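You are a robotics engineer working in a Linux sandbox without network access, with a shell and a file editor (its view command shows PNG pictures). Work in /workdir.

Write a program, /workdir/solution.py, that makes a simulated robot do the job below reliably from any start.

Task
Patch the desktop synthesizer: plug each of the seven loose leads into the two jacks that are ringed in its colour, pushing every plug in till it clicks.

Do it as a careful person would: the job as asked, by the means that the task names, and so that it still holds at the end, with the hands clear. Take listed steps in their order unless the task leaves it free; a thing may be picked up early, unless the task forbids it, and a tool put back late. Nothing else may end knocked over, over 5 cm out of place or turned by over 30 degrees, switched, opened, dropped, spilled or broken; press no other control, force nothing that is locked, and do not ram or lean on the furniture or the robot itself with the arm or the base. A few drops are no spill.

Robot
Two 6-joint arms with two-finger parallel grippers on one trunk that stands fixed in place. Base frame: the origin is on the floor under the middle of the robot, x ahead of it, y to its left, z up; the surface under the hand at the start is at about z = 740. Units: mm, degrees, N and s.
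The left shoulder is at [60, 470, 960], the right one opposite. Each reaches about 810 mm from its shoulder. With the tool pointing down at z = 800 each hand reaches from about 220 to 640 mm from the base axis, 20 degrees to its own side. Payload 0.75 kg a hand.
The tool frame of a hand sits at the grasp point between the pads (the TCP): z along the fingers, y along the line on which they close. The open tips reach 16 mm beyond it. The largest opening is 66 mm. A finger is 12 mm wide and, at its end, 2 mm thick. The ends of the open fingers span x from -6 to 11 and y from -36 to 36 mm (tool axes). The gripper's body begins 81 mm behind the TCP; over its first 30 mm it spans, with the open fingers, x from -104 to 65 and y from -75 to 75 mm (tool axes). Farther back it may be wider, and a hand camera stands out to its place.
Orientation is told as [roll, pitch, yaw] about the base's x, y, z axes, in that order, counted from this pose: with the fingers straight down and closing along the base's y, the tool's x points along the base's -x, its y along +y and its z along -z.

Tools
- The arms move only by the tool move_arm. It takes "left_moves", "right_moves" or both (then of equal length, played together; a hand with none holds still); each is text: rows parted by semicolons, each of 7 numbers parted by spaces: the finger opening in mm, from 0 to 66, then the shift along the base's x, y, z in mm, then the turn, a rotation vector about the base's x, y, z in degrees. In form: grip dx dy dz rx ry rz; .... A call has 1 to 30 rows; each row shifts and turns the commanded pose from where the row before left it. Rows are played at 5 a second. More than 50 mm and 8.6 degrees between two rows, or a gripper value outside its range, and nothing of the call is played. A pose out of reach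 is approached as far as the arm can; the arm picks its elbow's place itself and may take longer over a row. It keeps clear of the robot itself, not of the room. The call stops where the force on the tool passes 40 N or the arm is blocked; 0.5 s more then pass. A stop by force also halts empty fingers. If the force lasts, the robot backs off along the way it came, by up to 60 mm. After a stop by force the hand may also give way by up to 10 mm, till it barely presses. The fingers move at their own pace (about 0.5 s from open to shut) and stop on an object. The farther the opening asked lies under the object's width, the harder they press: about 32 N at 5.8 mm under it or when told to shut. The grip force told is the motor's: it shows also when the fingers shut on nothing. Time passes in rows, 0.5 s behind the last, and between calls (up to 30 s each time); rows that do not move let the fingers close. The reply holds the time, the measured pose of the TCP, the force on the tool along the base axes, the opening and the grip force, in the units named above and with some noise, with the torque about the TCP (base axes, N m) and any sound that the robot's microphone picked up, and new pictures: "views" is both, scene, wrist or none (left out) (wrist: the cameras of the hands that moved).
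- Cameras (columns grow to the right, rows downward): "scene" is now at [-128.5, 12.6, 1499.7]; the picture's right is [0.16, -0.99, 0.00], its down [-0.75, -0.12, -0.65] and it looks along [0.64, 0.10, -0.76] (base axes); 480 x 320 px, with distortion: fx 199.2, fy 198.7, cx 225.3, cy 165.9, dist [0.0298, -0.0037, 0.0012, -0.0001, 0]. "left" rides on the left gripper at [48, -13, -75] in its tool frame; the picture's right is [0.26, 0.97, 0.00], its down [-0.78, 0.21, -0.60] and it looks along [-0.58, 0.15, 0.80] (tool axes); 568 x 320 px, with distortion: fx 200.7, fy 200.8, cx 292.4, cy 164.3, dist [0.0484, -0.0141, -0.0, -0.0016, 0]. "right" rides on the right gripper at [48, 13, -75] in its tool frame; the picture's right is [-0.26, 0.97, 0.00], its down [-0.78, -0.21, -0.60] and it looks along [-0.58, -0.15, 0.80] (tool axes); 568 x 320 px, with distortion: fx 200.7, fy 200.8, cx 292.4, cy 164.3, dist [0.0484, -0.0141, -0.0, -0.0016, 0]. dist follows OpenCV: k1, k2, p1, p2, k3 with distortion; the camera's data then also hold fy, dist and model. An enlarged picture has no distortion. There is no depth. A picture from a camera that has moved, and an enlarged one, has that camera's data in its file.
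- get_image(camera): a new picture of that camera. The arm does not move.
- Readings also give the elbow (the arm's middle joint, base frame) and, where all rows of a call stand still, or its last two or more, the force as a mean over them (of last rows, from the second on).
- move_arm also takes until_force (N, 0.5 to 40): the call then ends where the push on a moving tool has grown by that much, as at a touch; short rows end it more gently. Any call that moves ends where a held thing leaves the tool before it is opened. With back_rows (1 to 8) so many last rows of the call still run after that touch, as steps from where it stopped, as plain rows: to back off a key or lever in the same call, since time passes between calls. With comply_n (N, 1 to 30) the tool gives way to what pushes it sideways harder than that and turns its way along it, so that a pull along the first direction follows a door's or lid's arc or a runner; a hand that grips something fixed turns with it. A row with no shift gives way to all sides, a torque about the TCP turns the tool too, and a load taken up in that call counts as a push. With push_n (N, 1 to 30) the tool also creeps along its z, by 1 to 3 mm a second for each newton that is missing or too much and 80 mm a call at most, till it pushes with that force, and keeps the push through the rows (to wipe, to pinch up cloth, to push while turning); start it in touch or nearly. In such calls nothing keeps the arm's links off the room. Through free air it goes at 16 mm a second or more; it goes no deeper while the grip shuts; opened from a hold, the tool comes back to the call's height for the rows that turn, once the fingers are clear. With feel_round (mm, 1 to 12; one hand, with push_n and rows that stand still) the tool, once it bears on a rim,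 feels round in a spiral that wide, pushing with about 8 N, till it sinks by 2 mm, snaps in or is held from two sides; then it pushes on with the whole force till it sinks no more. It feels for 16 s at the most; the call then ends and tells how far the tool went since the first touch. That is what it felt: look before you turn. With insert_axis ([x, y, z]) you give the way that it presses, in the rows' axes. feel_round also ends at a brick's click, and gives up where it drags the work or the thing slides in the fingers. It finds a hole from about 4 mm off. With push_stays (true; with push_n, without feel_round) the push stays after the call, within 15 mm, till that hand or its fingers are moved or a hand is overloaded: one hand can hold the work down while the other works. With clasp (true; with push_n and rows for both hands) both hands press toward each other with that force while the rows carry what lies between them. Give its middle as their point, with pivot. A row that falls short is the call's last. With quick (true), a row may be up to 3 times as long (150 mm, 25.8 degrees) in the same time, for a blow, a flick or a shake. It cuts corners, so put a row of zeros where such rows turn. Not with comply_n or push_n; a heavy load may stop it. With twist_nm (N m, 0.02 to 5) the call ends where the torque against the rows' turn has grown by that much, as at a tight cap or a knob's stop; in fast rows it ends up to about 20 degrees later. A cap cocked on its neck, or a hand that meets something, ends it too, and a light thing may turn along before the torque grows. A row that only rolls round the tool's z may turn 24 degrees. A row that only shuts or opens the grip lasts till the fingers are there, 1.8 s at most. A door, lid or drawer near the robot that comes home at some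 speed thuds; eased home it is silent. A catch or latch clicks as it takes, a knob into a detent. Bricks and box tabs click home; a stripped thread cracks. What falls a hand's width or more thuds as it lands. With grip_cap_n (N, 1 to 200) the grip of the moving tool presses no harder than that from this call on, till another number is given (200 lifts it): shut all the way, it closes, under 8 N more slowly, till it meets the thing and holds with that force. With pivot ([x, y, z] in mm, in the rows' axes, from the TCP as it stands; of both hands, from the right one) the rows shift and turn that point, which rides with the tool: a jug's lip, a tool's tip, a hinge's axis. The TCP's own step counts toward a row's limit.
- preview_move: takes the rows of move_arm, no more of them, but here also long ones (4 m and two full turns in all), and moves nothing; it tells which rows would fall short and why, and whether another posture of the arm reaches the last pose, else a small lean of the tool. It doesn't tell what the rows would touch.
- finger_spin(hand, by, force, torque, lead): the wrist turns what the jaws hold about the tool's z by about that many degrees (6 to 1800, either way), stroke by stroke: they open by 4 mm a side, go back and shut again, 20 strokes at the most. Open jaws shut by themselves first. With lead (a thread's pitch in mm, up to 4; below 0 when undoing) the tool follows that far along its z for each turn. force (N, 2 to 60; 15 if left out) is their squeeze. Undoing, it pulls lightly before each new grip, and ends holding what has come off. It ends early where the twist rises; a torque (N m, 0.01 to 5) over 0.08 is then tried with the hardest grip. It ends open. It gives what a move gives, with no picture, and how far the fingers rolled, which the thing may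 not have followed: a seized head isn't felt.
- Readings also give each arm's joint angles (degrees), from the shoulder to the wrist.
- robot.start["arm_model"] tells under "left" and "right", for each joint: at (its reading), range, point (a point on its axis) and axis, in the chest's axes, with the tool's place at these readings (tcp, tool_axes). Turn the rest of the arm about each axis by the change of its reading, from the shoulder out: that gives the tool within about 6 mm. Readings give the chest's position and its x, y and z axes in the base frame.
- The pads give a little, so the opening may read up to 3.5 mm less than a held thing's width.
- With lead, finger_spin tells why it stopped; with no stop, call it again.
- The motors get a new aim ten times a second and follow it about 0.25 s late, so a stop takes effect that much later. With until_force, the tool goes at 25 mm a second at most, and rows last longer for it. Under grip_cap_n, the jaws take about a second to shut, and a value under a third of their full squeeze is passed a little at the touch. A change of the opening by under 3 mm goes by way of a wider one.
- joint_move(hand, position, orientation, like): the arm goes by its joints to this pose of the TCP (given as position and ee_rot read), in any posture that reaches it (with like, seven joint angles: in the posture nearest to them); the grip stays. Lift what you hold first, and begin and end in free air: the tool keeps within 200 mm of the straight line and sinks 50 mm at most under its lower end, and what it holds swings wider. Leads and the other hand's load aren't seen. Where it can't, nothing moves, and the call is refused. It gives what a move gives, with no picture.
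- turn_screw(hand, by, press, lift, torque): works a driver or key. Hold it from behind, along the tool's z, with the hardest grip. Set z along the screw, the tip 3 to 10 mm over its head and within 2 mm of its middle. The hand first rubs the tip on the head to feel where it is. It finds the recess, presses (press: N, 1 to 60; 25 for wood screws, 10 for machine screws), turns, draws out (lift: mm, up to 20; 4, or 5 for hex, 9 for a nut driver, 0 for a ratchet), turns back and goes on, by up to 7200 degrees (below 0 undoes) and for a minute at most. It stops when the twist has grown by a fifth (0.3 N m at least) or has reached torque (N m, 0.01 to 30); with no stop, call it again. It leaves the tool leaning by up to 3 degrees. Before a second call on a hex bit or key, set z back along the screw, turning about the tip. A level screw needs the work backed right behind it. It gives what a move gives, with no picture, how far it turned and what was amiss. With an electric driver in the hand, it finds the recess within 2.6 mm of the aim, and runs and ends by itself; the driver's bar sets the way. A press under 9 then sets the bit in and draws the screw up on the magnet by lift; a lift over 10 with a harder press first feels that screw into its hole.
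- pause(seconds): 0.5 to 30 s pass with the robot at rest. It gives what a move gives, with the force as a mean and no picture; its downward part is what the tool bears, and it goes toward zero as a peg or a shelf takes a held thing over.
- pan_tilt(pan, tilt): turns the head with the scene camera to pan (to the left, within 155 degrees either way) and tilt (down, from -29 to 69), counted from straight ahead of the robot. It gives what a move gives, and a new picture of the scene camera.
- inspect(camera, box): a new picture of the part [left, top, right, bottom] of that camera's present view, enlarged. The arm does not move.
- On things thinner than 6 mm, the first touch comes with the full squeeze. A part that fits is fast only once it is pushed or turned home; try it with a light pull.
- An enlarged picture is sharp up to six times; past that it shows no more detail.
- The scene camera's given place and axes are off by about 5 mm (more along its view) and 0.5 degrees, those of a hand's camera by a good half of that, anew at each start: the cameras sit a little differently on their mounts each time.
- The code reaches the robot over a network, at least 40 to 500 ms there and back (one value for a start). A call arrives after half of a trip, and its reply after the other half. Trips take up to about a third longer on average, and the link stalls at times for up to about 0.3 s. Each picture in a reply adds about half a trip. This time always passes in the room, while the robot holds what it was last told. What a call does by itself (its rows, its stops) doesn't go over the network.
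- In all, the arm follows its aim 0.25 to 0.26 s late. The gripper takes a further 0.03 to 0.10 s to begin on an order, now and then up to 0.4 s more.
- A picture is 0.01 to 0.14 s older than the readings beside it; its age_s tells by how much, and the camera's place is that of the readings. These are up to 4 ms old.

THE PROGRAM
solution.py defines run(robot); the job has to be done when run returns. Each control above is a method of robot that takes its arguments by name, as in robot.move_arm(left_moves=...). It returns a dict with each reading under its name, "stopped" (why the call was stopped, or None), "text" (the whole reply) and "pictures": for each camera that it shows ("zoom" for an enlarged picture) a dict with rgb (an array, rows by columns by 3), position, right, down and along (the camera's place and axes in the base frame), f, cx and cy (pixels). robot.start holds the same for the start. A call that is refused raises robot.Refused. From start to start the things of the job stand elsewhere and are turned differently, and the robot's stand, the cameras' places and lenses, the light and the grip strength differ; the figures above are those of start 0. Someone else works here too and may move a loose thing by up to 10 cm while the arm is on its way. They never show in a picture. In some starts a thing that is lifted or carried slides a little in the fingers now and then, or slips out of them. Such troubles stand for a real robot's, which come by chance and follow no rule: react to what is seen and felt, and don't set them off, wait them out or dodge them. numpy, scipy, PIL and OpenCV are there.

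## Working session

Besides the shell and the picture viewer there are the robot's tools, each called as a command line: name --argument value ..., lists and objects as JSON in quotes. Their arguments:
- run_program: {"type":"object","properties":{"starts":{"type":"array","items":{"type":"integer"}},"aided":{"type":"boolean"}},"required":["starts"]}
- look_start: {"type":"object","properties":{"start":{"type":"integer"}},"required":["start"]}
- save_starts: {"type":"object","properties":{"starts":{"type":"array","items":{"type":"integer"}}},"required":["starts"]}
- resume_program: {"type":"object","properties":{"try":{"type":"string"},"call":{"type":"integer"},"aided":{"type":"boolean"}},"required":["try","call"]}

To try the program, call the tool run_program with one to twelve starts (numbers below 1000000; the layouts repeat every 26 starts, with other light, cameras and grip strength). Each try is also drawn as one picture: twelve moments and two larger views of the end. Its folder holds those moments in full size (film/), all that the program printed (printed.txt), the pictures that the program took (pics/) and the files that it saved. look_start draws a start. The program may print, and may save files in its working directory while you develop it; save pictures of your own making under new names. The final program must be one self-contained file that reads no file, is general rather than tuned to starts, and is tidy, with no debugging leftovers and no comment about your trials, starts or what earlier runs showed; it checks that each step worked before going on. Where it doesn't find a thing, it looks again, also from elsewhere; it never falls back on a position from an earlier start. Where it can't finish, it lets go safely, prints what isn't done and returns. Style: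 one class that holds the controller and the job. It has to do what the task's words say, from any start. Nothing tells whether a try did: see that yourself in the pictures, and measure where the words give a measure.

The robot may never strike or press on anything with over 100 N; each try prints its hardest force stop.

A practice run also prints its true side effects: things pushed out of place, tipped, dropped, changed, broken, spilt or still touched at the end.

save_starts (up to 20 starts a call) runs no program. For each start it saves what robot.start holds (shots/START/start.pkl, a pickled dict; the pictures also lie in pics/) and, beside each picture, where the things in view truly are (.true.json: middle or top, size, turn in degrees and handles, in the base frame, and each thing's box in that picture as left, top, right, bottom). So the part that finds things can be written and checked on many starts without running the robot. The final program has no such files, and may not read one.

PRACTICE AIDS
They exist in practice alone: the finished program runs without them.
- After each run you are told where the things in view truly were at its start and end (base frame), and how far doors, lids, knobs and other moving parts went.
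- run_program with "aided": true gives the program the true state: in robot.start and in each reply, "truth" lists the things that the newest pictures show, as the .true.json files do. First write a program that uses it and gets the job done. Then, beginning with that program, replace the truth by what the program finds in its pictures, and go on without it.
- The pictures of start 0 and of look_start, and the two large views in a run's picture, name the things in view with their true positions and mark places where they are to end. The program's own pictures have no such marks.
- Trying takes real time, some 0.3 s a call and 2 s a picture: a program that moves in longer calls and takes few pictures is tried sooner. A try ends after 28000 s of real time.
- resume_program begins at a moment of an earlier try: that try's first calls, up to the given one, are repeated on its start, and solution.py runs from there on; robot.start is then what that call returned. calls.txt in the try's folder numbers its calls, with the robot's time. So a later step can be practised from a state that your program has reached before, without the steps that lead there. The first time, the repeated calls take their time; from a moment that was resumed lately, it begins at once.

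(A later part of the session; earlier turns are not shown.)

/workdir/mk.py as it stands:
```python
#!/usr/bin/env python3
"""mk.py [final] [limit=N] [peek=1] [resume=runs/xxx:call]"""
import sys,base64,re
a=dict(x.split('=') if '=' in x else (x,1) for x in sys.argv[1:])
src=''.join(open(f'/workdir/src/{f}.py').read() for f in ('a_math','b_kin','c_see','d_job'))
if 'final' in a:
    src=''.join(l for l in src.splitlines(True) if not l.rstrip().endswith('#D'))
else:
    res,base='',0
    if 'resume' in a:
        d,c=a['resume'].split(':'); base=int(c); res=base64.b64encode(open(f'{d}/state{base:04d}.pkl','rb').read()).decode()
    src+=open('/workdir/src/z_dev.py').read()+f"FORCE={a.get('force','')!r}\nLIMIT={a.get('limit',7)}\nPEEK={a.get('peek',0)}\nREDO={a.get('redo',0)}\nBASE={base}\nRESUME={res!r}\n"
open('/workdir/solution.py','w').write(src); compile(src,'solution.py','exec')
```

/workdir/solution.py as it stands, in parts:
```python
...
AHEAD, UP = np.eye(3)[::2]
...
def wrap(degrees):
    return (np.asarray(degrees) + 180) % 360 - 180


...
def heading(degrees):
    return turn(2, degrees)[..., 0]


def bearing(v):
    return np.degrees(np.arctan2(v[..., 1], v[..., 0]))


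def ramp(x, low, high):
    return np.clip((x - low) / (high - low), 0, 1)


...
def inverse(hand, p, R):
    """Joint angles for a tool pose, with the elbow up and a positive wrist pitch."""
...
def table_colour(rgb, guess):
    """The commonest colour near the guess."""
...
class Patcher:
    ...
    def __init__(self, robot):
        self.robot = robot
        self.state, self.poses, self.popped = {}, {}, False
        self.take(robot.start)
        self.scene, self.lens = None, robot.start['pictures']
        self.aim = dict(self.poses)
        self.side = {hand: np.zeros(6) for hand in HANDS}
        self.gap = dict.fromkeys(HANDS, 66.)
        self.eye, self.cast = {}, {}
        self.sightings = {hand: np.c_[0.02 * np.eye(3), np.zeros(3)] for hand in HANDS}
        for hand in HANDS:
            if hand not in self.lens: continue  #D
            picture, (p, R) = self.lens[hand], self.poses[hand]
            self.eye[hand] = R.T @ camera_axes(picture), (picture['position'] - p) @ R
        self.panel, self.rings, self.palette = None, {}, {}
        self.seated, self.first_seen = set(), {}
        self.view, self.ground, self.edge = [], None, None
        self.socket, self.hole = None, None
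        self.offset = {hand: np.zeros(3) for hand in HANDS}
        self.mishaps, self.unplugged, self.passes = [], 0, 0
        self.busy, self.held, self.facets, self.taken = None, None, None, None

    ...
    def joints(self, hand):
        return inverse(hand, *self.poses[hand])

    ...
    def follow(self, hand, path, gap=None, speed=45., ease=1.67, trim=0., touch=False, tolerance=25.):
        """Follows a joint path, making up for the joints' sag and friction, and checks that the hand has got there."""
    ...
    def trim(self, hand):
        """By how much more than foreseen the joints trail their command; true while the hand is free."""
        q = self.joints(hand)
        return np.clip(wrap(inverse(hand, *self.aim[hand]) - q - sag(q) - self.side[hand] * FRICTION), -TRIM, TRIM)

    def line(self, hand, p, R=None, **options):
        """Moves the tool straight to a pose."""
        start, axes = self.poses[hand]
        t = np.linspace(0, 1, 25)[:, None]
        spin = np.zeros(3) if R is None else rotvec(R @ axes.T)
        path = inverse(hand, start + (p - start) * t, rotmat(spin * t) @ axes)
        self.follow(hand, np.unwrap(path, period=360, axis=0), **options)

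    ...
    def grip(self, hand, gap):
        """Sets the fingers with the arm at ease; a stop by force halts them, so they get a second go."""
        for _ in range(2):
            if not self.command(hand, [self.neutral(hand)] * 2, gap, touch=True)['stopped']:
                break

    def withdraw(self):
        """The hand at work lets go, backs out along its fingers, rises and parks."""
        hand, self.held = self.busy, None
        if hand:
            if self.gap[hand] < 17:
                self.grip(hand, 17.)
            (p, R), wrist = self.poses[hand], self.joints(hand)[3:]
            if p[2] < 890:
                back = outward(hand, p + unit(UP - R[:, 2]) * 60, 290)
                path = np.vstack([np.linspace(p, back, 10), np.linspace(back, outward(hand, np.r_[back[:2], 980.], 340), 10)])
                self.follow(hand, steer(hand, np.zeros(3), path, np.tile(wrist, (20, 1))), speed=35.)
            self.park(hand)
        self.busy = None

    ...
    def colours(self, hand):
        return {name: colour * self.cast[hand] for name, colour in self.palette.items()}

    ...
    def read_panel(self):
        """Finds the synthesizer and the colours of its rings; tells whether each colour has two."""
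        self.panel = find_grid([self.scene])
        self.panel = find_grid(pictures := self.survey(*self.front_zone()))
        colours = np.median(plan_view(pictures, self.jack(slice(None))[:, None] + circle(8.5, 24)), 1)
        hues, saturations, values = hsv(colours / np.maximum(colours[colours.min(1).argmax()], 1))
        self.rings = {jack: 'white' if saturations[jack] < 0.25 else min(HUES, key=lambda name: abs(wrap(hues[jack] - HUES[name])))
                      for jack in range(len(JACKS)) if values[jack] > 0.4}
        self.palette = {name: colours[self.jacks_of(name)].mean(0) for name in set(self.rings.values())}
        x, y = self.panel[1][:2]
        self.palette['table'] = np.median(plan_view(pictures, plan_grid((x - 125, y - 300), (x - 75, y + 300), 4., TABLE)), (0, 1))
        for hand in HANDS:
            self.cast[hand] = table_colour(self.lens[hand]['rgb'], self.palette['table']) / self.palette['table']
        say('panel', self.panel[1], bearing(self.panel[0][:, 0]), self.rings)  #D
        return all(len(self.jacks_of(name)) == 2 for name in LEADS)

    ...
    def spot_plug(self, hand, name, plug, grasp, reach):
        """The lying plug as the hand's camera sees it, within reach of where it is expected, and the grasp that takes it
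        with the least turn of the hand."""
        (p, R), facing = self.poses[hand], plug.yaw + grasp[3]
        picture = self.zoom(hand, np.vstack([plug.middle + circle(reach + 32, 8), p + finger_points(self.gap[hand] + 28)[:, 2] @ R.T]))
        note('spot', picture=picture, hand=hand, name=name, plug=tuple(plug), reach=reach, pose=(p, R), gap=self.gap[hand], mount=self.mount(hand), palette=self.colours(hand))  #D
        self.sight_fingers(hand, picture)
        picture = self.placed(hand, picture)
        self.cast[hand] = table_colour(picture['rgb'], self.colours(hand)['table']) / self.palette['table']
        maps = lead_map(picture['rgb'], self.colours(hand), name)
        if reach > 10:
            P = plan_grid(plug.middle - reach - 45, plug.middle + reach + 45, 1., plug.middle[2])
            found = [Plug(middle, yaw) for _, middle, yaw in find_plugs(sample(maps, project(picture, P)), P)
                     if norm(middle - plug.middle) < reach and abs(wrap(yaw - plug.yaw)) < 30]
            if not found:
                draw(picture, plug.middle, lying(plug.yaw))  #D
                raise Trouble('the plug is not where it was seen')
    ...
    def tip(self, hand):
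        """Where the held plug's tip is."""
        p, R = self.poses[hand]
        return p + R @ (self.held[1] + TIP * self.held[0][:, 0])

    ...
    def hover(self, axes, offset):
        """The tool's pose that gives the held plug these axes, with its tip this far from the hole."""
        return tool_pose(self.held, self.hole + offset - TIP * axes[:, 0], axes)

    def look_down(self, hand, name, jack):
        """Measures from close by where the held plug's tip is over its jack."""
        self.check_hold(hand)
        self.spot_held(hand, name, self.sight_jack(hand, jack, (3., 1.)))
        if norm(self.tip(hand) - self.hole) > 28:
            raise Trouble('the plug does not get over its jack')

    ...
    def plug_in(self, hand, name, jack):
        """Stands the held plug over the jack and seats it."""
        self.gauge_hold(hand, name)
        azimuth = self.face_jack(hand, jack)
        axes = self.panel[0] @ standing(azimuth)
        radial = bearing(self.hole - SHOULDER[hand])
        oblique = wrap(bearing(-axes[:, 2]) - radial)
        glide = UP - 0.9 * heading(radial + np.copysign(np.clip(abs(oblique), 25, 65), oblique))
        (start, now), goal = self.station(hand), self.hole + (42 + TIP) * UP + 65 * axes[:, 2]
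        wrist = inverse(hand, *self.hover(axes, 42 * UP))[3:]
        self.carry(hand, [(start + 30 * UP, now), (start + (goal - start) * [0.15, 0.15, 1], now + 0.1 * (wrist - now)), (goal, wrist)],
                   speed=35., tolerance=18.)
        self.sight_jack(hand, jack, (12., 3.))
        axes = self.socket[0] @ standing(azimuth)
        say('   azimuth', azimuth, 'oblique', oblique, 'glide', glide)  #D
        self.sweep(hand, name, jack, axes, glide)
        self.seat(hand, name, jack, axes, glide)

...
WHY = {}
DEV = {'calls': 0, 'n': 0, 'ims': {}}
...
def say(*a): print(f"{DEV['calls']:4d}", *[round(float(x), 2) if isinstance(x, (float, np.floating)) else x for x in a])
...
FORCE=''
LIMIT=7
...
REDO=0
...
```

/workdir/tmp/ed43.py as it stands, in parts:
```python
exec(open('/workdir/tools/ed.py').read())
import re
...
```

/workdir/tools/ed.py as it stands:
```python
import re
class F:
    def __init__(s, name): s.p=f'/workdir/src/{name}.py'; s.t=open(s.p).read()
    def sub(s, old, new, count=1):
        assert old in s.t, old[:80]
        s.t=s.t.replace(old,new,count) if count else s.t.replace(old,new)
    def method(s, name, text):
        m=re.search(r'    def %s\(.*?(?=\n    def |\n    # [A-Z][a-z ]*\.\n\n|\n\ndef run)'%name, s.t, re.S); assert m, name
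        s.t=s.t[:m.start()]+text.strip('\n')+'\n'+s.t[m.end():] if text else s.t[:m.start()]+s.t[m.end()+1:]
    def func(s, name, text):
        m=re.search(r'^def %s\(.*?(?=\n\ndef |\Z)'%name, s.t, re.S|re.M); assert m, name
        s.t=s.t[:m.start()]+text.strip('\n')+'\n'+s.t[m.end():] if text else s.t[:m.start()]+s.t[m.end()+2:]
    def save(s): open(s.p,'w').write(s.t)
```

```bash
cd /workdir; cp -r src tmp/src_v12; cat > tmp/edit.py <<'EOF'
exec(open('/workdir/tools/ed.py').read())
D=F('d_job')
D.sub("        self.eye, self.cast = {}, {}\n","        self.eye, self.wood, self.cast = {}, {}, {}\n")
D.sub("""            self.cast[hand] = table_colour(self.lens[hand]['rgb'], self.palette['table']) / self.palette['table']
""","""            self.wood[hand] = table_colour(self.lens[hand]['rgb'], self.palette['table'])
            self.cast[hand] = self.wood[hand] / self.palette['table']
""")
D.sub("table_colour(picture['rgb'], self.colours(hand)['table']) / self.palette['table']","table_colour(picture['rgb'], self.wood[hand]) / self.palette['table']")
D.sub("""            if self.gap[hand] < 17:
                self.grip(hand, 17.)
            (p, R), wrist""","""            width = self.state[hand + '_finger_gap']
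            if self.gap[hand] < 17:
                self.grip(hand, 17. if width < 13 else min(width + 15, 66.))
            (p, R), wrist""")
D.method('sweep','''
    def sweep(self, hand, name, jack, axes, glide, trail):
        """Clears the jack of cables, which would get caught under the plug: it comes straight down, then its tip spirals
        outward just above the panel, which pushes low cables away and lets high ones slip off its shoulder. The side on
        which its own cable trails is swept last."""
        for height in (42, 10):
            self.line(hand, *self.hover(axes, height * UP), speed=20., tolerance=14.)
        self.look_down(hand, name, jack)
        t, angle = np.linspace(0, 1, 81), np.copysign(720, wrap(bearing(glide) - bearing(trail)))
        spiral = 2.5 * UP + 11 * ramp(t, 0, 0.5)[:, None] * heading(bearing(glide) + angle * t)
        path = np.vstack([self.joints(hand), inverse(hand, *self.hover(axes, spiral))])
        self.follow(hand, path, speed=4., trim=self.trim(hand), tolerance=14.)
        say('   swept', angle, spiral[-1], self.tip(hand) - self.hole, self.state[hand + '_ft_force'])  #D
''')
D.sub("self.sweep(hand, name, jack, axes, glide)","self.sweep(hand, name, jack, axes, glide, start - self.hole)")
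D.save()
Z=F('z_dev'); Z.sub("'cast', ","'cast', 'wood', "); Z.save()
EOF
python3 tmp/edit.py; ./mk.py final; wc solution.py; grep -n "#" solution.py | cut -c1-150; python3 - <<'EOF'
import re,ast
s=open('/workdir/solution.py').read(); t=ast.parse(s)
names=[n.name for n in ast.walk(t) if isinstance(n,(ast.FunctionDef,ast.ClassDef))]+[x.id for n in t.body if isinstance(n,ast.Assign) for tg in n.targets for x in ast.walk(tg) if isinstance(x,ast.Name)]
print('unused',[n for n in names if len(re.findall(r'\b%s\b'%n,s))<2])
print('dev',re.findall(r'\b(say|note|draw\w*|DEV|WHY|keep|show|LIMIT|FORCE|REDO|restore|finish|open|pickle|imwrite)\(',s))
print(max(map(len,s.split('\n'))))
attrs=set(re.findall(r'self\.(\w+)',s)); print([a for a in attrs if len(re.findall(r'\b%s\b'%a,s))<3])
EOF
python3 -m pyflakes solution.py 2>&1 | head; head -12 solution.py
```

```text
 1534 10815 84151 solution.py
10:# The robot.
17:FRICTION = np.array([0.33, 0.56, 0.42, 0.04, 0.08, 0.2])  # degrees that a moving joint trails its command
18:TRIM = np.array([0.6, 0.8, 0.8, 3., 1., 3.])  # and by how much that may vary
19:STIFFNESS = np.array([75., 255., 215., 16., 70., 10.])  # N m per radian
25:# The synthesizer, about the middle of its jacks: x toward the knobs, y to the left.
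32:BOUNCE_HUE = 4.  # light thrown back by the wood shifts warm colours this far toward red
34:# A plug, along its axis from the middle of its body.
38:# Its outline: place along the axis, radius, share of the radius to the side, and which end (0 for the flanks).
43:HANG_HEIGHT = TABLE + 455  # with one plug held this high, the other hangs well clear of the table
44:HANG_SPAN, LAID_SPAN = 320., 275.  # how far the hand draws a hanging lead out, and how far apart its plugs then are
45:SLACK = 210.  # a lying plug is dragged till it is this near to its mate's jack
47:# Ways to take a lying plug: tilt toward its pin, roll of the hand, lean about its axis, and skew that shutting takes out.
48:# The first two tilts, with the first roll, are fit for plugging in.
51:TURNS = (*range(-165, 181, 15), -97, -83, 83, 97)  # of a plug that is set down, from the synthesizer's x
52:AZIMUTHS = np.arange(-100, 101, 5.)  # of the fingers over the panel
53:PUSHES = ((7, 0), (11, 0), (15, 0), (20, 0), (20, 5), (20, -5), (26, 0), (30, 0))  # force, and angle to rock a plug that jams
54:HOPELESS = 40.  # a plan that costs more is not tried
690:    # Moving.
820:    # Seeing.
1051:    # Planning.
1205:    # The job.
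1386:            if depth < 6:  # the tip rests beside the hole, which tells how far along the line of sight it truly is
unused ['__init__']
dev []
138
['find_lead', 'gauge_hold', 'read_ground', 'overhangs', 'push', 'seat', 'lay_out', 'plans', 'spot_mate', 'shift_grip', 'detour', 'sight_fingers', 'spot_panel', 'leeway', 'advance', 'plug_in', 'connect', 'pick', 'sweep', 'prepare', 'restarts', 'pick_costs', 'read_panel', 'plausible', 'recover', 'scan', 'unplug']
python3.13: No module named pyflakes
import collections
import contextlib
import itertools

import cv2
import numpy as np
from scipy.optimize import least_squares
from scipy.spatial.transform import Rotation

# The robot.
HANDS = ('left', 'right')
SHOULDER = {'left': np.array([60., 470., 960.]), 'right': np.array([60., -470., 960.])}
```

```bash
cd /workdir; cat src/b_kin.py | sed -n 1,148p
```

```text
def forward(hand, q):
    """Tool position and axes for joint angles (waist, shoulder, elbow, forearm roll, pitch, roll)."""
    R = turn(2, q[..., 0])
    p = SHOULDER[hand] + (R @ turn(1, q[..., 1] + UPPER_ARM_ANGLE))[..., 2] * UPPER_ARM
    R = R @ turn(1, q[..., 1] + q[..., 2])
    p = p + R[..., 2] * FOREARM
    R = R @ wrist_axes(q[..., 3:])
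    return p + R[..., 2] * HAND_LENGTH, R


def wrist_axes(wrist):
    return turn(2, wrist[..., 0]) @ turn(1, wrist[..., 1]) @ turn(2, wrist[..., 2])


def arm_angles(hand, position, point, elbow):
    """Waist, shoulder and elbow that bring a point of the forearm's frame nearest to a position, within the elbow's range."""
    w = position - SHOULDER[hand]
    radius = np.sqrt(np.maximum(norm(w[..., :2]) ** 2 - point[..., 1] ** 2, 1))
    length = np.hypot(point[..., 0], point[..., 2])
    bend = np.arccos(np.clip((radius ** 2 + w[..., 2] ** 2 - UPPER_ARM ** 2 - length ** 2) / (2 * UPPER_ARM * length), -1, 1))
    offset = np.arctan2(point[..., 0], point[..., 2]) - np.radians(UPPER_ARM_ANGLE)
    bend = np.clip(bend - offset, *np.radians(elbow)) + offset
    lean = np.arctan2(radius, w[..., 2]) - np.arctan2(length * np.sin(bend), UPPER_ARM + length * np.cos(bend))
    return np.stack([bearing(w) - np.degrees(np.arctan2(point[..., 1], radius)), np.degrees(lean) - UPPER_ARM_ANGLE,
                     np.degrees(bend - offset)], -1)


def inverse(hand, p, R):
    """Joint angles for a tool pose, with the elbow up and a positive wrist pitch."""
    arm = arm_angles(hand, p - R[..., 2] * HAND_LENGTH, UP * FOREARM, (0., 180.))
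    M = np.swapaxes(turn(2, arm[..., 0]) @ turn(1, arm[..., 1] + arm[..., 2]), -1, -2) @ R
    wrist = [bearing(M[..., 2]), np.degrees(np.arccos(np.clip(M[..., 2, 2], -1, 1))),
             np.degrees(np.arctan2(M[..., 2, 1], -M[..., 2, 0]))]
    return np.concatenate([arm, np.stack(wrist, -1)], -1)


def steer(hand, point, position, wrist):
    """Joint angles that bring a point of the tool as near to a position as they can with the wrist's angles given."""
    offset = UP * FOREARM + (wrist_axes(wrist) @ (UP * HAND_LENGTH + point)[..., None])[..., 0]
    return np.concatenate([arm_angles(hand, position, offset, (24., 158.)), wrist], -1)


def outward(hand, point, radius):
    """The point, moved out to this distance from the shoulder if it is nearer, so that the gripper can rise past that."""
    away = (point - SHOULDER[hand]) * [1, 1, 0]
    return point + unit(away) * max(radius - norm(away), 0)


def dangling(hand, point, height, wrist):
    """The place this high over a point, and wrist angles that hold a lead there: at about the yaw of the given ones, with the
    fingers as far down as the arm's reach allows, so that the cable cannot wind round them."""
    position = np.r_[point[:2], height]
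    return position, (0, np.interp(norm(position - SHOULDER[hand]), (530, 720), (100, 40)), np.clip(wrist[2] + 0.7 * wrist[0], -150, 150))


def sag(q):
    """What has to be added to joint angles so that the soft joints come to rest there."""
    forearm = turn(1, q[1] + q[2])
    moment = np.cross(UP, (forearm @ wrist_axes(q[3:]))[:, 2])
    upper, lower = np.sin(np.radians(q[1] + UPPER_ARM_ANGLE)), forearm[0, 2]
    return -np.array([0, 0.25 * upper + 0.85 * lower + 0.27 * moment[1], 0.66 * lower,
                      moment @ forearm[:, 2], 0.32 * moment @ (forearm @ turn(2, q[3]))[:, 1], 0])


def strain(q):
    """Cost of a posture: it rises toward the joints' ends and the straight wrist, and is infinite past them."""
    parts = np.stack([ramp(q[..., 1], 60, 68.5), ramp(q[..., 2], 55, 34), ramp(q[..., 2], 150, 165),
                      ramp(abs(q[..., 3]), 145, 165), ramp(q[..., 4], 27, 13), ramp(q[..., 4], 100, 118),
                      ramp(abs(q[..., 5]), 150, 166)])
    return np.where(parts.max(0) < 1, (parts ** 2).sum(0), np.inf)


def tool_axes(azimuth, tilt, roll, lean=0.):
    """Fingers tilted from straight down toward the azimuth; at roll 0 the hand camera is underneath."""
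    return turn(2, azimuth) @ turn(0, lean) @ turn(1, 180 - np.asarray(tilt)) @ turn(2, roll)


def grip_point(R):
    """Where a lying plug's axis crosses the pads when the fingertips touch the table with these axes."""
    rise = R[..., 2, 0]
    return np.stack([3.6 - 3.3 * rise, 0 * rise, 11 + 1.3 * abs(rise)], -1)


def holding(tilt, roll):
    """A plug's axes and middle in tool axes, once it is picked up with this tilt and roll."""
    R = tool_axes(0., tilt, roll)
    return np.swapaxes(R, -1, -2), grip_point(R) - GRIP * R[..., 0, :]


def lying(yaw, lean=0.):
    return turn(2, yaw) @ turn(0, lean)


def standing(azimuth):
    """Axes of a plug with its pin down and the fingers pointing toward the azimuth."""
    return turn(2, azimuth + 180) @ turn(1, 90.)


def tool_pose(held, middle, axes):
    """The tool's pose that gives a held plug this middle and these axes."""
    R = axes @ np.swapaxes(held[0], -1, -2)
    return middle - (R @ held[1][..., None])[..., 0], R


def grasp_pose(plug, grasp):
    """The tool's pose with the open fingers round a lying plug; for many of both, the plugs run along the first axis."""
    tilt, roll, lean, skew = np.moveaxis(grasp, -1, 0)
    yaw = np.reshape(plug.yaw, np.shape(plug.yaw) + (1,) * tilt.ndim)
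    middle = plug.middle.reshape(yaw.shape + (3,)) + GRIP * (heading(yaw) - heading(yaw + skew))
    return tool_pose(holding(tilt, roll), middle, lying(yaw + skew, lean))


def finger_points(gap):
    """Corners of both fingers' cross-sections from the tip back, in tool axes."""
    sections = (((-1.3, 8.5), 1.2, 16), ((-4.6, 10.5), 6, 6), ((-8, 12.5), 11.3, -5), ((-14, 17), 14, -16),
                ((-21, 22), 18, -28), ((-28, 28), 22, -42), ((-18, 18), 22, -70))
    return np.array([[(x, side * (gap / 2 + y), z) for xs, thickness, z in sections for x in xs for y in (0, thickness)]
                     for side in (-1, 1)])


def hand_points(gap):
    """Points on the outline of the fingers, the gripper, its cameras and the wrist, in tool axes."""
    bar = [(x, y, z) for x in (-16, 16) for z in (-76, -100) for y in range(-75, 76, 25)]
    body = [(x, y, z) for y in (-21, 0, 21) for x, z in ((-104, -95), (-106, -112), (-82, -102), (-60, -108), (-80, -135),
                                                          (48, -72), (65, -81), (60, -100), (-30, -150), (30, -150))]
    corners = finger_points(gap).reshape(2, -1, 2, 2, 3)
    return np.vstack([corners.reshape(-1, 3), (corners[:, 1:] + corners[:, :-1]).mean(3).reshape(-1, 3) / 2, bar, body])


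def box_distance(P, axes, origin, low, high):
    """How far points lie outside a box; negative inside it."""
    Q = (P - origin) @ axes
    outside = np.maximum(low - Q, Q - high)
    return norm(np.maximum(outside, 0)) + np.minimum(outside.max(-1), 0)


def crowding(p, R, gap, boxes):
    """Cost of the hand's nearness to the table and to boxes in a row of tool poses."""
    points = hand_points(gap)
    P = p[:, None] + points @ np.swapaxes(R, -1, -2)
    room = np.where(points[:, 2] < -20, P[..., 2] - TABLE, np.inf)
    for box in boxes:
        room = np.minimum(room, box_distance(P, *box))
    margin = 2 + 0.06 * norm(points - [4, 0, 16])
    return (np.maximum(10 - (room - margin).min(-1), 0) / 7) ** 3
```

```bash
cd /workdir; python3 - <<'EOF'
p='/workdir/src/a_math.py'; t=open(p).read()
if not t.startswith('"""'):
    t='''"""Patches the desktop synthesizer: plugs each loose lead into the two jacks that are ringed in its colour.

The head's camera finds the jacks and the leads. For each plug the cheapest way is planned: straight to its jack, or by way of
a bare place where it is turned, taken anew or passed to the other hand. The hand's camera guides the pick and the insertion,
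and a plug counts as seated once its click has been heard.
"""
'''+t
    open(p,'w').write(t)
EOF
./mk.py final; cp solution.py tmp/final_v13.py; rm -rf tmp/src_v13; cp -r src tmp/src_v13; python3 -c "import solution; print('ok')"
```

```text
ok
```

run_program --starts '[195,196,197,198,199,200,201,202,203,204,205,206]'

```text
start 195: the program ran to its end; ended at 1345 s after 966 calls; force stops 2, the hardest at 47 N; side effects: none; picture: runs/045_start195/film.png
truly, at the start (base frame, mm): red jack plug middle [546.0, -541.0, 745.0], turned -161.0 degrees; red jack plug middle [533.0, -503.0, 745.0], turned -165.0 degrees; yellow bay lead middle [507.0, 222.0, 750.0]; yellow jack plug middle [589.0, 258.0, 745.0], turned -22.0 degrees; yellow jack plug middle [596.0, 218.0, 745.0], turned -21.0 degrees; green bay lead middle [564.0, -361.0, 750.0]; green jack plug middle [480.0, -329.0, 745.0], turned 113.0 degrees; green jack plug middle [503.0, -296.0, 745.0], turned 116.0 degrees; blue bay lead middle [406.0, -219.0, 744.0]; blue jack plug middle [367.0, -138.0, 745.0], turned 65.0 degrees; blue jack plug middle [406.0, -129.0, 745.0], turned 79.0 degrees; purple bay lead middle [415.0, 73.0, 743.0]; purple jack plug middle [483.0, 130.0, 745.0], turned 4.0 degrees; purple jack plug middle [502.0, 95.0, 745.0], turned 16.0 degrees; orange bay lead middle [413.0, 270.0, 751.0]; orange jack plug middle [485.0, 322.0, 745.0], turned -4.0 degrees
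truly, at the end (base frame, mm): red bay lead middle [512.0, -34.0, 804.0]; red jack plug middle [491.0, 19.0, 792.0], turned -65.0 degrees; red jack plug middle [529.0, -43.0, 794.0], turned 132.0 degrees; yellow bay lead middle [527.0, -50.0, 804.0]; yellow jack plug middle [531.0, -13.0, 795.0], turned -51.0 degrees; yellow jack plug middle [525.0, -103.0, 792.0], turned -125.0 degrees; green bay lead middle [482.0, -73.0, 813.0]; green jack plug middle [482.0, -131.0, 792.0], turned 15.0 degrees; green jack plug middle [489.0, -11.0, 792.0], turned -9.0 degrees; blue bay lead middle [517.0, -101.0, 803.0]; blue jack plug middle [524.0, -133.0, 792.0], turned 32.0 degrees; blue jack plug middle [485.0, -71.0, 792.0], turned 49.0 degrees; purple bay lead middle [514.0, -180.0, 813.0]; purple jack plug middle [520.0, -193.0, 792.0], turned 82.0 degrees; purple jack plug middle [480.0, -160.0, 792.0], turned 32.0 degrees; orange bay lead middle [521.0, -92.0, 814.0]
orange lead: the jack is out of reach with this hold
orange lead: stopped in row 10 (left hand): the held thing left the tool; the commanded pose is now the measured one
All seven leads are plugged in.

start 196: the program ran to its end; ended at 1160 s after 706 calls; force stops 0; side effects: none; picture: runs/045_start196/film.png
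truly, at the start (base frame, mm): red bay lead middle [522.0, -568.0, 744.0]; red jack plug middle [453.0, -625.0, 745.0], turned 169.0 degrees; red jack plug middle [435.0, -589.0, 745.0], turned -177.0 degrees; yellow bay lead middle [504.0, 116.0, 750.0]; yellow jack plug middle [576.0, 170.0, 745.0], turned -8.0 degrees; yellow jack plug middle [591.0, 133.0, 745.0], turned -7.0 degrees; green bay lead middle [458.0, -387.0, 750.0]; green jack plug middle [373.0, -417.0, 745.0], turned 154.0 degrees; green jack plug middle [369.0, -377.0, 745.0], turned 155.0 degrees; blue bay lead middle [377.0, -110.0, 744.0]; blue jack plug middle [352.0, -24.0, 745.0], turned 56.0 degrees; blue jack plug middle [392.0, -21.0, 745.0], turned 69.0 degrees; purple bay lead middle [315.0, 96.0, 728.0]; purple jack plug middle [398.0, 91.0, 745.0], turned 3.0 degrees; purple jack plug middle [388.0, 52.0, 745.0], turned 165.0 degrees; orange bay lead middle [336.0, 256.0, 748.0]
truly, at the end (base frame, mm): red bay lead middle [502.0, 1.0, 816.0]; red jack plug middle [515.0, -52.0, 792.0], turned -61.0 degrees; yellow bay lead middle [523.0, -58.0, 805.0]; yellow jack plug middle [511.0, -22.0, 794.0], turned -37.0 degrees; yellow jack plug middle [524.0, -111.0, 792.0], turned -109.0 degrees; green bay lead middle [487.0, -116.0, 820.0]; green jack plug middle [486.0, -147.0, 792.0], turned 53.0 degrees; blue bay lead middle [499.0, -121.0, 808.0]; blue jack plug middle [478.0, -87.0, 792.0], turned 127.0 degrees; blue jack plug middle [528.0, -141.0, 792.0], turned 5.0 degrees; purple bay lead middle [493.0, -190.0, 805.0]; purple jack plug middle [491.0, -176.0, 792.0], turned 93.0 degrees; purple jack plug middle [537.0, -200.0, 792.0], turned 84.0 degrees; orange bay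 lead middle [523.0, -102.0, 812.0]; orange jack plug middle [532.0, -170.0, 792.0], turned 148.0 degrees; orange jack plug middle [519.0, -81.0, 792.0], turned -61.0 degrees
All seven leads are plugged in.

start 197: the program ran to its end; ended at 1041 s after 684 calls; force stops 3, the hardest at 47 N; side effects: none; picture: runs/045_start197/film.png
truly, at the start (base frame, mm): red bay lead middle [417.0, -442.0, 744.0]; red jack plug middle [328.0, -447.0, 745.0], turned 133.0 degrees; red jack plug middle [334.0, -407.0, 745.0], turned 146.0 degrees; yellow bay lead middle [385.0, 241.0, 744.0]; yellow jack plug middle [474.0, 254.0, 745.0], turned -31.0 degrees; yellow jack plug middle [470.0, 214.0, 745.0], turned -27.0 degrees; green bay lead middle [488.0, -186.0, 750.0]; green jack plug middle [417.0, -242.0, 745.0], turned 173.0 degrees; green jack plug middle [401.0, -205.0, 745.0], turned 174.0 degrees; blue bay lead middle [289.0, -55.0, 744.0]; blue jack plug middle [258.0, 29.0, 745.0], turned 59.0 degrees; blue jack plug middle [298.0, 34.0, 745.0], turned 73.0 degrees; purple bay lead middle [281.0, 263.0, 743.0]; purple jack plug middle [368.0, 288.0, 745.0], turned -16.0 degrees; purple jack plug middle [369.0, 248.0, 745.0], turned -20.0 degrees; orange bay lead middle [333.0, 375.0, 751.0]
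truly, at the end (base frame, mm): red bay lead middle [367.0, 100.0, 805.0]; yellow bay lead middle [383.0, 76.0, 803.0]; yellow jack plug middle [408.0, 25.0, 792.0], turned 99.0 degrees; yellow jack plug middle [401.0, 115.0, 792.0], turned -43.0 degrees; green bay lead middle [370.0, 35.0, 821.0]; green jack plug middle [359.0, 111.0, 792.0], turned 69.0 degrees; green jack plug middle [369.0, -8.0, 792.0], turned -9.0 degrees; blue bay lead middle [385.0, 8.0, 808.0]; blue jack plug middle [410.0, -5.0, 792.0], turned 98.0 degrees; purple bay lead middle [412.0, -48.0, 813.0]; purple jack plug middle [371.0, -38.0, 791.0], turned -52.0 degrees; purple jack plug middle [415.0, -65.0, 792.0], turned -55.0 degrees; orange bay lead middle [393.0, 13.0, 812.0]; orange jack plug middle [406.0, 55.0, 792.0], turned -47.0 degrees; orange jack plug middle [413.0, -35.0, 792.0], turned 143.0 degrees; white bay lead middle [407.0, -104.0, 807.0]
purple lead: the fingers do not hold the plug
red lead: the plug does not show clearly
All seven leads are plugged in.

start 198: the program ran to its end; ended at 1074 s after 629 calls; force stops 0; side effects: none; picture: runs/045_start198/film.png
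truly, at the start (base frame, mm): red bay lead middle [479.0, -452.0, 744.0]; red jack plug middle [390.0, -442.0, 745.0], turned 123.0 degrees; red jack plug middle [403.0, -404.0, 745.0], turned 137.0 degrees; yellow bay lead middle [491.0, 243.0, 750.0]; yellow jack plug middle [579.0, 260.0, 745.0], turned -35.0 degrees; yellow jack plug middle [577.0, 220.0, 745.0], turned -34.0 degrees; green bay lead middle [484.0, -245.0, 750.0]; green jack plug middle [399.0, -274.0, 745.0], turned 153.0 degrees; green jack plug middle [395.0, -234.0, 745.0], turned 154.0 degrees; blue bay lead middle [419.0, 53.0, 744.0]; blue jack plug middle [381.0, 134.0, 745.0], turned 64.0 degrees; blue jack plug middle [420.0, 143.0, 745.0], turned 78.0 degrees; purple bay lead middle [315.0, 208.0, 730.0]; purple jack plug middle [396.0, 232.0, 745.0], turned 16.0 degrees; purple jack plug middle [400.0, 192.0, 745.0], turned -6.0 degrees; orange bay lead middle [493.0, 382.0, 751.0]
truly, at the end (base frame, mm): red bay lead middle [498.0, 44.0, 811.0]; yellow bay lead middle [506.0, 9.0, 810.0]; yellow jack plug middle [519.0, 62.0, 792.0], turned -53.0 degrees; yellow jack plug middle [518.0, -28.0, 792.0], turned -77.0 degrees; green bay lead middle [477.0, -29.0, 825.0]; green jack plug middle [475.0, -58.0, 792.0], turned 49.0 degrees; blue bay lead middle [480.0, -45.0, 806.0]; blue jack plug middle [476.0, 2.0, 792.0], turned 91.0 degrees; blue jack plug middle [517.0, -58.0, 792.0], turned -102.0 degrees; purple bay lead middle [482.0, -103.0, 809.0]; purple jack plug middle [516.0, -118.0, 792.0], turned -17.0 degrees; purple jack plug middle [475.0, -87.0, 792.0], turned -49.0 degrees; orange bay lead middle [499.0, -19.0, 811.0]; orange jack plug middle [517.0, -88.0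, 792.0], turned 104.0 degrees; white bay lead middle [506.0, -165.0, 809.0]; white jack plug middle [474.0, -147.0, 792.0], turned 43.0 degrees
All seven leads are plugged in.

start 199: the program ran to its end; ended at 1379 s after 1034 calls; force stops 1, the hardest at 45 N; side effects: none; picture: runs/045_start199/film.png
truly, at the start (base frame, mm): red bay lead middle [520.0, -485.0, 744.0]; red jack plug middle [430.0, -485.0, 745.0], turned 129.0 degrees; red jack plug middle [439.0, -446.0, 745.0], turned 143.0 degrees; yellow bay lead middle [356.0, 272.0, 750.0]; yellow jack plug middle [442.0, 294.0, 745.0], turned -31.0 degrees; yellow jack plug middle [444.0, 254.0, 745.0], turned -170.0 degrees; green bay lead middle [553.0, -299.0, 745.0]; green jack plug middle [468.0, -270.0, 745.0], turned 104.0 degrees; green jack plug middle [489.0, -235.0, 745.0], turned 114.0 degrees; blue bay lead middle [384.0, -125.0, 744.0]; blue jack plug middle [353.0, -41.0, 745.0], turned 60.0 degrees; blue jack plug middle [392.0, -35.0, 745.0], turned 74.0 degrees; purple bay lead middle [470.0, 232.0, 743.0]; purple jack plug middle [559.0, 228.0, 745.0], turned -27.0 degrees; purple jack plug middle [549.0, 189.0, 745.0], turned -19.0 degrees; orange bay lead middle [481.0, 367.0, 751.0]
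truly, at the end (base frame, mm): red bay lead middle [516.0, 97.0, 811.0]; yellow bay lead middle [506.0, 42.0, 801.0]; yellow jack plug middle [526.0, 88.0, 792.0], turned -22.0 degrees; yellow jack plug middle [517.0, -2.0, 792.0], turned -139.0 degrees; green bay lead middle [487.0, 59.0, 803.0]; green jack plug middle [472.0, -27.0, 792.0], turned 141.0 degrees; green jack plug middle [484.0, 92.0, 792.0], turned -58.0 degrees; blue bay lead middle [502.0, 4.0, 801.0]; blue jack plug middle [514.0, -32.0, 792.0], turned 70.0 degrees; blue jack plug middle [478.0, 32.0, 792.0], turned 106.0 degrees; purple bay lead middle [503.0, -73.0, 824.0]; purple jack plug middle [469.0, -58.0, 792.0], turned -73.0 degrees; purple jack plug middle [508.0, -92.0, 792.0], turned -18.0 degrees; orange bay lead middle [516.0, -26.0, 806.0]; orange jack plug middle [511.0, -62.0, 792.0], turned -154.0 degrees; white bay lead middle [492.0, -124.0, 807.0]
green lead: stopped in row 3 (right hand): the force on the tool passed its limit at 45 N (the readings are from after the stop); the commanded pose is now the measured one
green lead: the plug does not show clearly
All seven leads are plugged in.

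start 200: the program ran to its end; ended at 1017 s after 685 calls; force stops 2, the hardest at 58 N; side effects: none; picture: runs/045_start200/film.png
truly, at the start (base frame, mm): red bay lead middle [477.0, -457.0, 744.0]; red jack plug middle [398.0, -408.0, 745.0], turned 120.0 degrees; red jack plug middle [432.0, -381.0, 745.0], turned 125.0 degrees; yellow bay lead middle [449.0, 324.0, 750.0]; yellow jack plug middle [536.0, 345.0, 745.0], turned -32.0 degrees; yellow jack plug middle [536.0, 305.0, 745.0], turned -31.0 degrees; green bay lead middle [514.0, -278.0, 751.0]; green jack plug middle [434.0, -243.0, 745.0], turned 118.0 degrees; green jack plug middle [456.0, -209.0, 745.0], turned 142.0 degrees; blue bay lead middle [324.0, -100.0, 744.0]; blue jack plug middle [353.0, -15.0, 745.0], turned 59.0 degrees; purple bay lead middle [432.0, 224.0, 743.0]; purple jack plug middle [513.0, 261.0, 745.0], turned -10.0 degrees; purple jack plug middle [522.0, 222.0, 745.0], turned 1.0 degrees; orange bay lead middle [336.0, 439.0, 751.0]; orange jack plug middle [422.0, 458.0, 745.0], turned -26.0 degrees
truly, at the end (base frame, mm): red bay lead middle [445.0, 115.0, 820.0]; yellow bay lead middle [458.0, 57.0, 803.0]; yellow jack plug middle [462.0, 90.0, 795.0], turned -37.0 degrees; yellow jack plug middle [468.0, 0.0, 792.0], turned -109.0 degrees; green bay lead middle [417.0, 28.0, 810.0]; green jack plug middle [429.0, -32.0, 792.0], turned 65.0 degrees; blue bay lead middle [449.0, 15.0, 803.0]; blue jack plug middle [471.0, -30.0, 792.0], turned 70.0 degrees; blue jack plug middle [425.0, 27.0, 792.0], turned 103.0 degrees; purple bay lead middle [450.0, -73.0, 805.0]; purple jack plug middle [431.0, -62.0, 792.0], turned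 -44.0 degrees; purple jack plug middle [475.0, -89.0, 792.0], turned -58.0 degrees; orange bay lead middle [484.0, -3.0, 812.0]; orange jack plug middle [473.0, -60.0, 792.0], turned -35.0 degrees; orange jack plug middle [467.0, 31.0, 794.0], turned -88.0 degrees; white bay lead middle [469.0, -147.0, 794.0]
green lead: the hand is held back
All seven leads are plugged in.

start 201: the program ran to its end; ended at 1283 s after 893 calls; force stops 4, the hardest at 55 N; side effects: none; picture: runs/045_start201/film.png
truly, at the start (base frame, mm): red bay lead middle [402.0, -575.0, 744.0]; red jack plug middle [324.0, -620.0, 745.0], turned 160.0 degrees; red jack plug middle [312.0, -581.0, 745.0], turned 173.0 degrees; yellow bay lead middle [349.0, 127.0, 743.0]; yellow jack plug middle [433.0, 160.0, 745.0], turned -10.0 degrees; yellow jack plug middle [439.0, 120.0, 745.0], turned -6.0 degrees; green bay lead middle [458.0, -333.0, 750.0]; green jack plug middle [370.0, -349.0, 745.0], turned 151.0 degrees; green jack plug middle [372.0, -309.0, 745.0], turned 155.0 degrees; blue bay lead middle [243.0, -109.0, 744.0]; blue jack plug middle [250.0, -19.0, 745.0], turned 74.0 degrees; purple bay lead middle [233.0, 140.0, 743.0]; purple jack plug middle [321.0, 123.0, 745.0], turned -46.0 degrees; purple jack plug middle [305.0, 86.0, 745.0], turned -34.0 degrees; orange bay lead middle [318.0, 258.0, 751.0]; orange jack plug middle [402.0, 288.0, 745.0], turned -19.0 degrees
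truly, at the end (base frame, mm): red bay lead middle [358.0, -20.0, 830.0]; yellow bay lead middle [379.0, -38.0, 826.0]; yellow jack plug middle [368.0, -109.0, 792.0], turned 35.0 degrees; yellow jack plug middle [372.0, -19.0, 792.0], turned -94.0 degrees; green bay lead middle [329.0, -88.0, 824.0]; blue bay lead middle [351.0, -128.0, 811.0]; purple bay lead middle [353.0, -200.0, 807.0]; purple jack plug middle [364.0, -199.0, 792.0], turned 41.0 degrees; purple jack plug middle [323.0, -167.0, 792.0], turned 41.0 degrees; orange bay lead middle [345.0, -115.0, 812.0]; orange jack plug middle [369.0, -79.0, 792.0], turned -57.0 degrees; orange jack plug middle [365.0, -169.0, 794.0], turned 170.0 degrees; white bay lead middle [358.0, -238.0, 806.0]; white jack plug middle [363.0, -229.0, 792.0], turned 27.0 degrees; white jack plug middle [321.0, -227.0, 792.0], turned 57.0 degrees; taped cardboard box middle [515.0, -578.0, 817.0], turned -90.0 degrees
blue lead: the plug does not show clearly
white lead: the plug is not where it was seen
white lead: the plug is not where it was seen
All seven leads are plugged in.

start 202: the program ran to its end; ended at 1171 s after 737 calls; force stops 2, the hardest at 53 N; side effects: none; picture: runs/045_start202/film.png
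truly, at the start (base frame, mm): red bay lead middle [482.0, -522.0, 744.0]; red jack plug middle [409.0, -574.0, 745.0], turned 165.0 degrees; red jack plug middle [394.0, -537.0, 745.0], turned 179.0 degrees; yellow bay lead middle [449.0, 162.0, 750.0]; yellow jack plug middle [520.0, 217.0, 745.0], turned -7.0 degrees; yellow jack plug middle [536.0, 181.0, 745.0], turned -6.0 degrees; green bay lead middle [425.0, -302.0, 750.0]; green jack plug middle [352.0, -353.0, 745.0], turned 170.0 degrees; green jack plug middle [337.0, -316.0, 745.0], turned 172.0 degrees; blue bay lead middle [333.0, -150.0, 744.0]; blue jack plug middle [313.0, -63.0, 745.0], turned 52.0 degrees; blue jack plug middle [353.0, -63.0, 745.0], turned 66.0 degrees; purple bay lead middle [271.0, 65.0, 734.0]; purple jack plug middle [357.0, 72.0, 745.0], turned 2.0 degrees; purple jack plug middle [353.0, 32.0, 745.0], turned -8.0 degrees; orange bay lead middle [284.0, 284.0, 748.0]
truly, at the end (base frame, mm): red bay lead middle [470.0, -40.0, 813.0]; red jack plug middle [480.0, -52.0, 792.0], turned 55.0 degrees; yellow bay lead middle [494.0, -55.0, 804.0]; yellow jack plug middle [480.0, -22.0, 794.0], turned -47.0 degrees; yellow jack plug middle [479.0, -112.0, 792.0], turned -163.0 degrees; green bay lead middle [438.0, -85.0, 806.0]; green jack plug middle [436.0, -142.0, 792.0], turned 75.0 degrees; green jack plug middle [438.0, -21.0, 792.0], turned 52.0 degrees; blue bay lead middle [444.0, -126.0, 804.0]; blue jack plug middle [479.0, -142.0, 792.0], turned 20.0 degrees; blue jack plug middle [437.0, -81.0, 792.0], turned -157.0 degrees; purple bay lead middle [434.0, -188.0, 806.0]; purple jack plug middle [436.0, -171.0, 792.0], turned 48.0 degrees; purple jack plug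 middle [478.0, -202.0, 792.0], turned 52.0 degrees; orange bay lead middle [461.0, -105.0, 814.0]; orange jack plug middle [478.0, -172.0, 792.0], turned 117.0 degrees
white lead: the fingers do not hold the plug
All seven leads are plugged in.

start 203: the program ran to its end; ended at 1377 s after 882 calls; force stops 1, the hardest at 43 N; side effects: none; picture: runs/045_start203/film.png
truly, at the start (base frame, mm): red bay lead middle [484.0, -495.0, 744.0]; red jack plug middle [394.0, -488.0, 745.0], turned 126.0 degrees; red jack plug middle [406.0, -450.0, 745.0], turned 139.0 degrees; yellow bay lead middle [444.0, 185.0, 749.0]; yellow jack plug middle [526.0, 224.0, 745.0], turned -24.0 degrees; yellow jack plug middle [534.0, 185.0, 745.0], turned -20.0 degrees; green bay lead middle [425.0, -297.0, 750.0]; green jack plug middle [336.0, -310.0, 745.0], turned 142.0 degrees; green jack plug middle [340.0, -270.0, 745.0], turned 144.0 degrees; blue bay lead middle [333.0, -48.0, 744.0]; blue jack plug middle [321.0, 41.0, 745.0], turned 47.0 degrees; blue jack plug middle [360.0, 38.0, 745.0], turned 61.0 degrees; purple bay lead middle [363.0, 205.0, 743.0]; purple jack plug middle [451.0, 221.0, 745.0], turned -25.0 degrees; purple jack plug middle [450.0, 193.0, 745.0], turned -7.0 degrees; orange bay lead middle [454.0, 270.0, 744.0]
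truly, at the end (base frame, mm): red bay lead middle [426.0, 37.0, 808.0]; yellow bay lead middle [447.0, -20.0, 806.0]; yellow jack plug middle [461.0, 27.0, 792.0], turned -53.0 degrees; yellow jack plug middle [466.0, -63.0, 792.0], turned -96.0 degrees; green bay lead middle [431.0, -56.0, 814.0]; green jack plug middle [426.0, -96.0, 792.0], turned 51.0 degrees; blue bay lead middle [436.0, -68.0, 805.0]; blue jack plug middle [422.0, -36.0, 792.0], turned 175.0 degrees; blue jack plug middle [468.0, -93.0, 792.0], turned -61.0 degrees; purple bay lead middle [459.0, -142.0, 818.0]; purple jack plug middle [472.0, -153.0, 792.0], turned 91.0 degrees; purple jack plug middle [428.0, -125.0, 792.0], turned 159.0 degrees; orange bay lead middle [454.0, -58.0, 801.0]; orange jack plug middle [464.0, -33.0, 792.0], turned -29.0 degrees; orange jack plug middle [470.0, -123.0, 792.0], turned -82.0 degrees; white bay lead middle [458.0, -196.0, 804.0]
orange lead: the fingers do not hold the plug
orange lead: the fingers do not hold the plug
purple lead: stopped in row 3 (right hand): the force on the tool passed its limit at 43 N (the readings are from after the stop); the commanded pose is now the measured one
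red lead: the plug does not get over its jack
All seven leads are plugged in.

start 204: the program ran to its end; ended at 1239 s after 734 calls; force stops 1, the hardest at 40 N; side effects: none; picture: runs/045_start204/film.png
truly, at the start (base frame, mm): red bay lead middle [382.0, -404.0, 744.0]; red jack plug middle [311.0, -460.0, 745.0], turned 168.0 degrees; red jack plug middle [294.0, -423.0, 745.0], turned -179.0 degrees; yellow bay lead middle [383.0, 381.0, 749.0]; yellow jack plug middle [470.0, 364.0, 745.0], turned -58.0 degrees; yellow jack plug middle [454.0, 328.0, 745.0], turned -55.0 degrees; green bay lead middle [379.0, -167.0, 743.0]; green jack plug middle [299.0, -206.0, 745.0], turned 175.0 degrees; green jack plug middle [289.0, -167.0, 745.0], turned 179.0 degrees; blue bay lead middle [271.0, -45.0, 744.0]; blue jack plug middle [251.0, 42.0, 745.0], turned 52.0 degrees; blue jack plug middle [291.0, 42.0, 745.0], turned 65.0 degrees; purple bay lead middle [308.0, 282.0, 743.0]; purple jack plug middle [397.0, 276.0, 745.0], turned -39.0 degrees; purple jack plug middle [386.0, 237.0, 745.0], turned -27.0 degrees; orange bay lead middle [363.0, 418.0, 750.0]
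truly, at the end (base frame, mm): red bay lead middle [391.0, 118.0, 811.0]; yellow bay lead middle [396.0, 82.0, 805.0]; yellow jack plug middle [415.0, 44.0, 792.0], turned 54.0 degrees; yellow jack plug middle [405.0, 133.0, 792.0], turned -29.0 degrees; green bay lead middle [381.0, 35.0, 813.0]; green jack plug middle [377.0, 9.0, 792.0], turned -9.0 degrees; blue bay lead middle [383.0, 28.0, 802.0]; blue jack plug middle [419.0, 14.0, 792.0], turned 27.0 degrees; purple bay lead middle [406.0, -27.0, 808.0]; purple jack plug middle [381.0, -20.0, 792.0], turned -37.0 degrees; purple jack plug middle [426.0, -45.0, 792.0], turned 13.0 degrees; orange bay lead middle [426.0, 52.0, 813.0]; orange jack plug middle [422.0, -16.0, 792.0], turned 79.0 degrees; orange jack plug middle [412.0, 74.0, 792.0], turned -84.0 degrees; white bay lead middle [417.0, -102.0, 808.0]; white jack plug middle [387.0, -80.0, 792.0], turned 51.0 degrees
red lead: the hand is held back
All seven leads are plugged in.

start 205: the program ran to its end; ended at 1494 s after 795 calls; force stops 1, the hardest at 40 N; side effects: none; picture: runs/045_start205/film.png
truly, at the start (base frame, mm): red bay lead middle [453.0, -446.0, 744.0]; red jack plug middle [368.0, -475.0, 745.0], turned 149.0 degrees; red jack plug middle [363.0, -435.0, 745.0], turned 162.0 degrees; yellow bay lead middle [247.0, 344.0, 748.0]; yellow jack plug middle [336.0, 358.0, 745.0], turned -42.0 degrees; yellow jack plug middle [332.0, 318.0, 745.0], turned -47.0 degrees; green bay lead middle [442.0, -262.0, 750.0]; green jack plug middle [355.0, -282.0, 745.0], turned 147.0 degrees; green jack plug middle [356.0, -242.0, 745.0], turned 148.0 degrees; blue bay lead middle [267.0, -79.0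, 744.0]; blue jack plug middle [256.0, 10.0, 745.0], turned 46.0 degrees; blue jack plug middle [296.0, 6.0, 745.0], turned 60.0 degrees; purple bay lead middle [385.0, 285.0, 743.0]; purple jack plug middle [473.0, 303.0, 745.0], turned -24.0 degrees; purple jack plug middle [473.0, 263.0, 745.0], turned -10.0 degrees; orange bay lead middle [287.0, 468.0, 751.0]
truly, at the end (base frame, mm): red bay lead middle [382.0, 43.0, 803.0]; red jack plug middle [361.0, 96.0, 792.0], turned -43.0 degrees; yellow bay lead middle [414.0, 48.0, 813.0]; yellow jack plug middle [413.0, -20.0, 792.0], turned 83.0 degrees; yellow jack plug middle [405.0, 70.0, 792.0], turned -21.0 degrees; green bay lead middle [373.0, -7.0, 813.0]; green jack plug middle [374.0, -53.0, 792.0], turned 110.0 degrees; green jack plug middle [364.0, 66.0, 792.0], turned 5.0 degrees; blue bay lead middle [398.0, -38.0, 807.0]; blue jack plug middle [369.0, 6.0, 792.0], turned 116.0 degrees; blue jack plug middle [416.0, -50.0, 792.0], turned 13.0 degrees; purple bay lead middle [394.0, -89.0, 805.0]; purple jack plug middle [421.0, -109.0, 792.0], turned -6.0 degrees; purple jack plug middle [377.0, -83.0, 792.0], turned -42.0 degrees; orange bay lead middle [414.0, -6.0, 811.0]; orange jack plug middle [419.0, -80.0, 792.0], turned 169.0 degrees
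All seven leads are plugged in.

start 206: the program ran to its end; ended at 1222 s after 856 calls; force stops 2, the hardest at 40 N; side effects: none; picture: runs/045_start206/film.png
truly, at the start (base frame, mm): red bay lead middle [473.0, -414.0, 744.0]; red jack plug middle [383.0, -420.0, 745.0], turned 134.0 degrees; red jack plug middle [390.0, -381.0, 745.0], turned 147.0 degrees; yellow bay lead middle [451.0, 386.0, 750.0]; yellow jack plug middle [531.0, 427.0, 745.0], turned -18.0 degrees; yellow jack plug middle [540.0, 388.0, 745.0], turned -18.0 degrees; green bay lead middle [412.0, -178.0, 750.0]; green jack plug middle [324.0, -195.0, 745.0], turned 145.0 degrees; green jack plug middle [326.0, -155.0, 745.0], turned 146.0 degrees; blue bay lead middle [319.0, -33.0, 744.0]; blue jack plug middle [321.0, 56.0, 745.0], turned 38.0 degrees; blue jack plug middle [360.0, 46.0, 745.0], turned 51.0 degrees; purple bay lead middle [370.0, 269.0, 743.0]; purple jack plug middle [436.0, 329.0, 745.0], turned 7.0 degrees; purple jack plug middle [456.0, 295.0, 745.0], turned 20.0 degrees; orange bay lead middle [299.0, 500.0, 749.0]
truly, at the end (base frame, mm): red bay lead middle [470.0, 207.0, 810.0]; yellow bay lead middle [488.0, 156.0, 811.0]; yellow jack plug middle [490.0, 189.0, 794.0], turned 8.0 degrees; yellow jack plug middle [483.0, 99.0, 792.0], turned -111.0 degrees; green bay lead middle [444.0, 100.0, 826.0]; blue bay lead middle [448.0, 86.0, 805.0]; purple bay lead middle [452.0, 25.0, 810.0]; purple jack plug middle [475.0, 9.0, 792.0], turned -23.0 degrees; purple jack plug middle [436.0, 43.0, 792.0], turned -144.0 degrees; orange bay lead middle [469.0, 101.0, 817.0]; orange jack plug middle [478.0, 39.0, 792.0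], turned 39.0 degrees; orange jack plug middle [485.0, 129.0, 792.0], turned -68.0 degrees; white bay lead middle [451.0, -40.0, 800.0]; white jack plug middle [431.0, -17.0, 792.0], turned -122.0 degrees; taped cardboard box middle [615.0, -378.0, 817.0], turned -90.0 degrees; earbud case lid middle [512.0, -607.0, 751.0], turned to -0.0 degrees (shut 0.0, open 105.0)
truly, parts that move: earbud case lid turns from 0 (shut) to 105 (open) degrees: -0 at the start, -0 to -0 on the way, -0 at the end
orange lead: the fingers do not hold the plug
white lead: the fingers do not hold the plug
white lead: the fingers do not hold the plug
All seven leads are plugged in.
```

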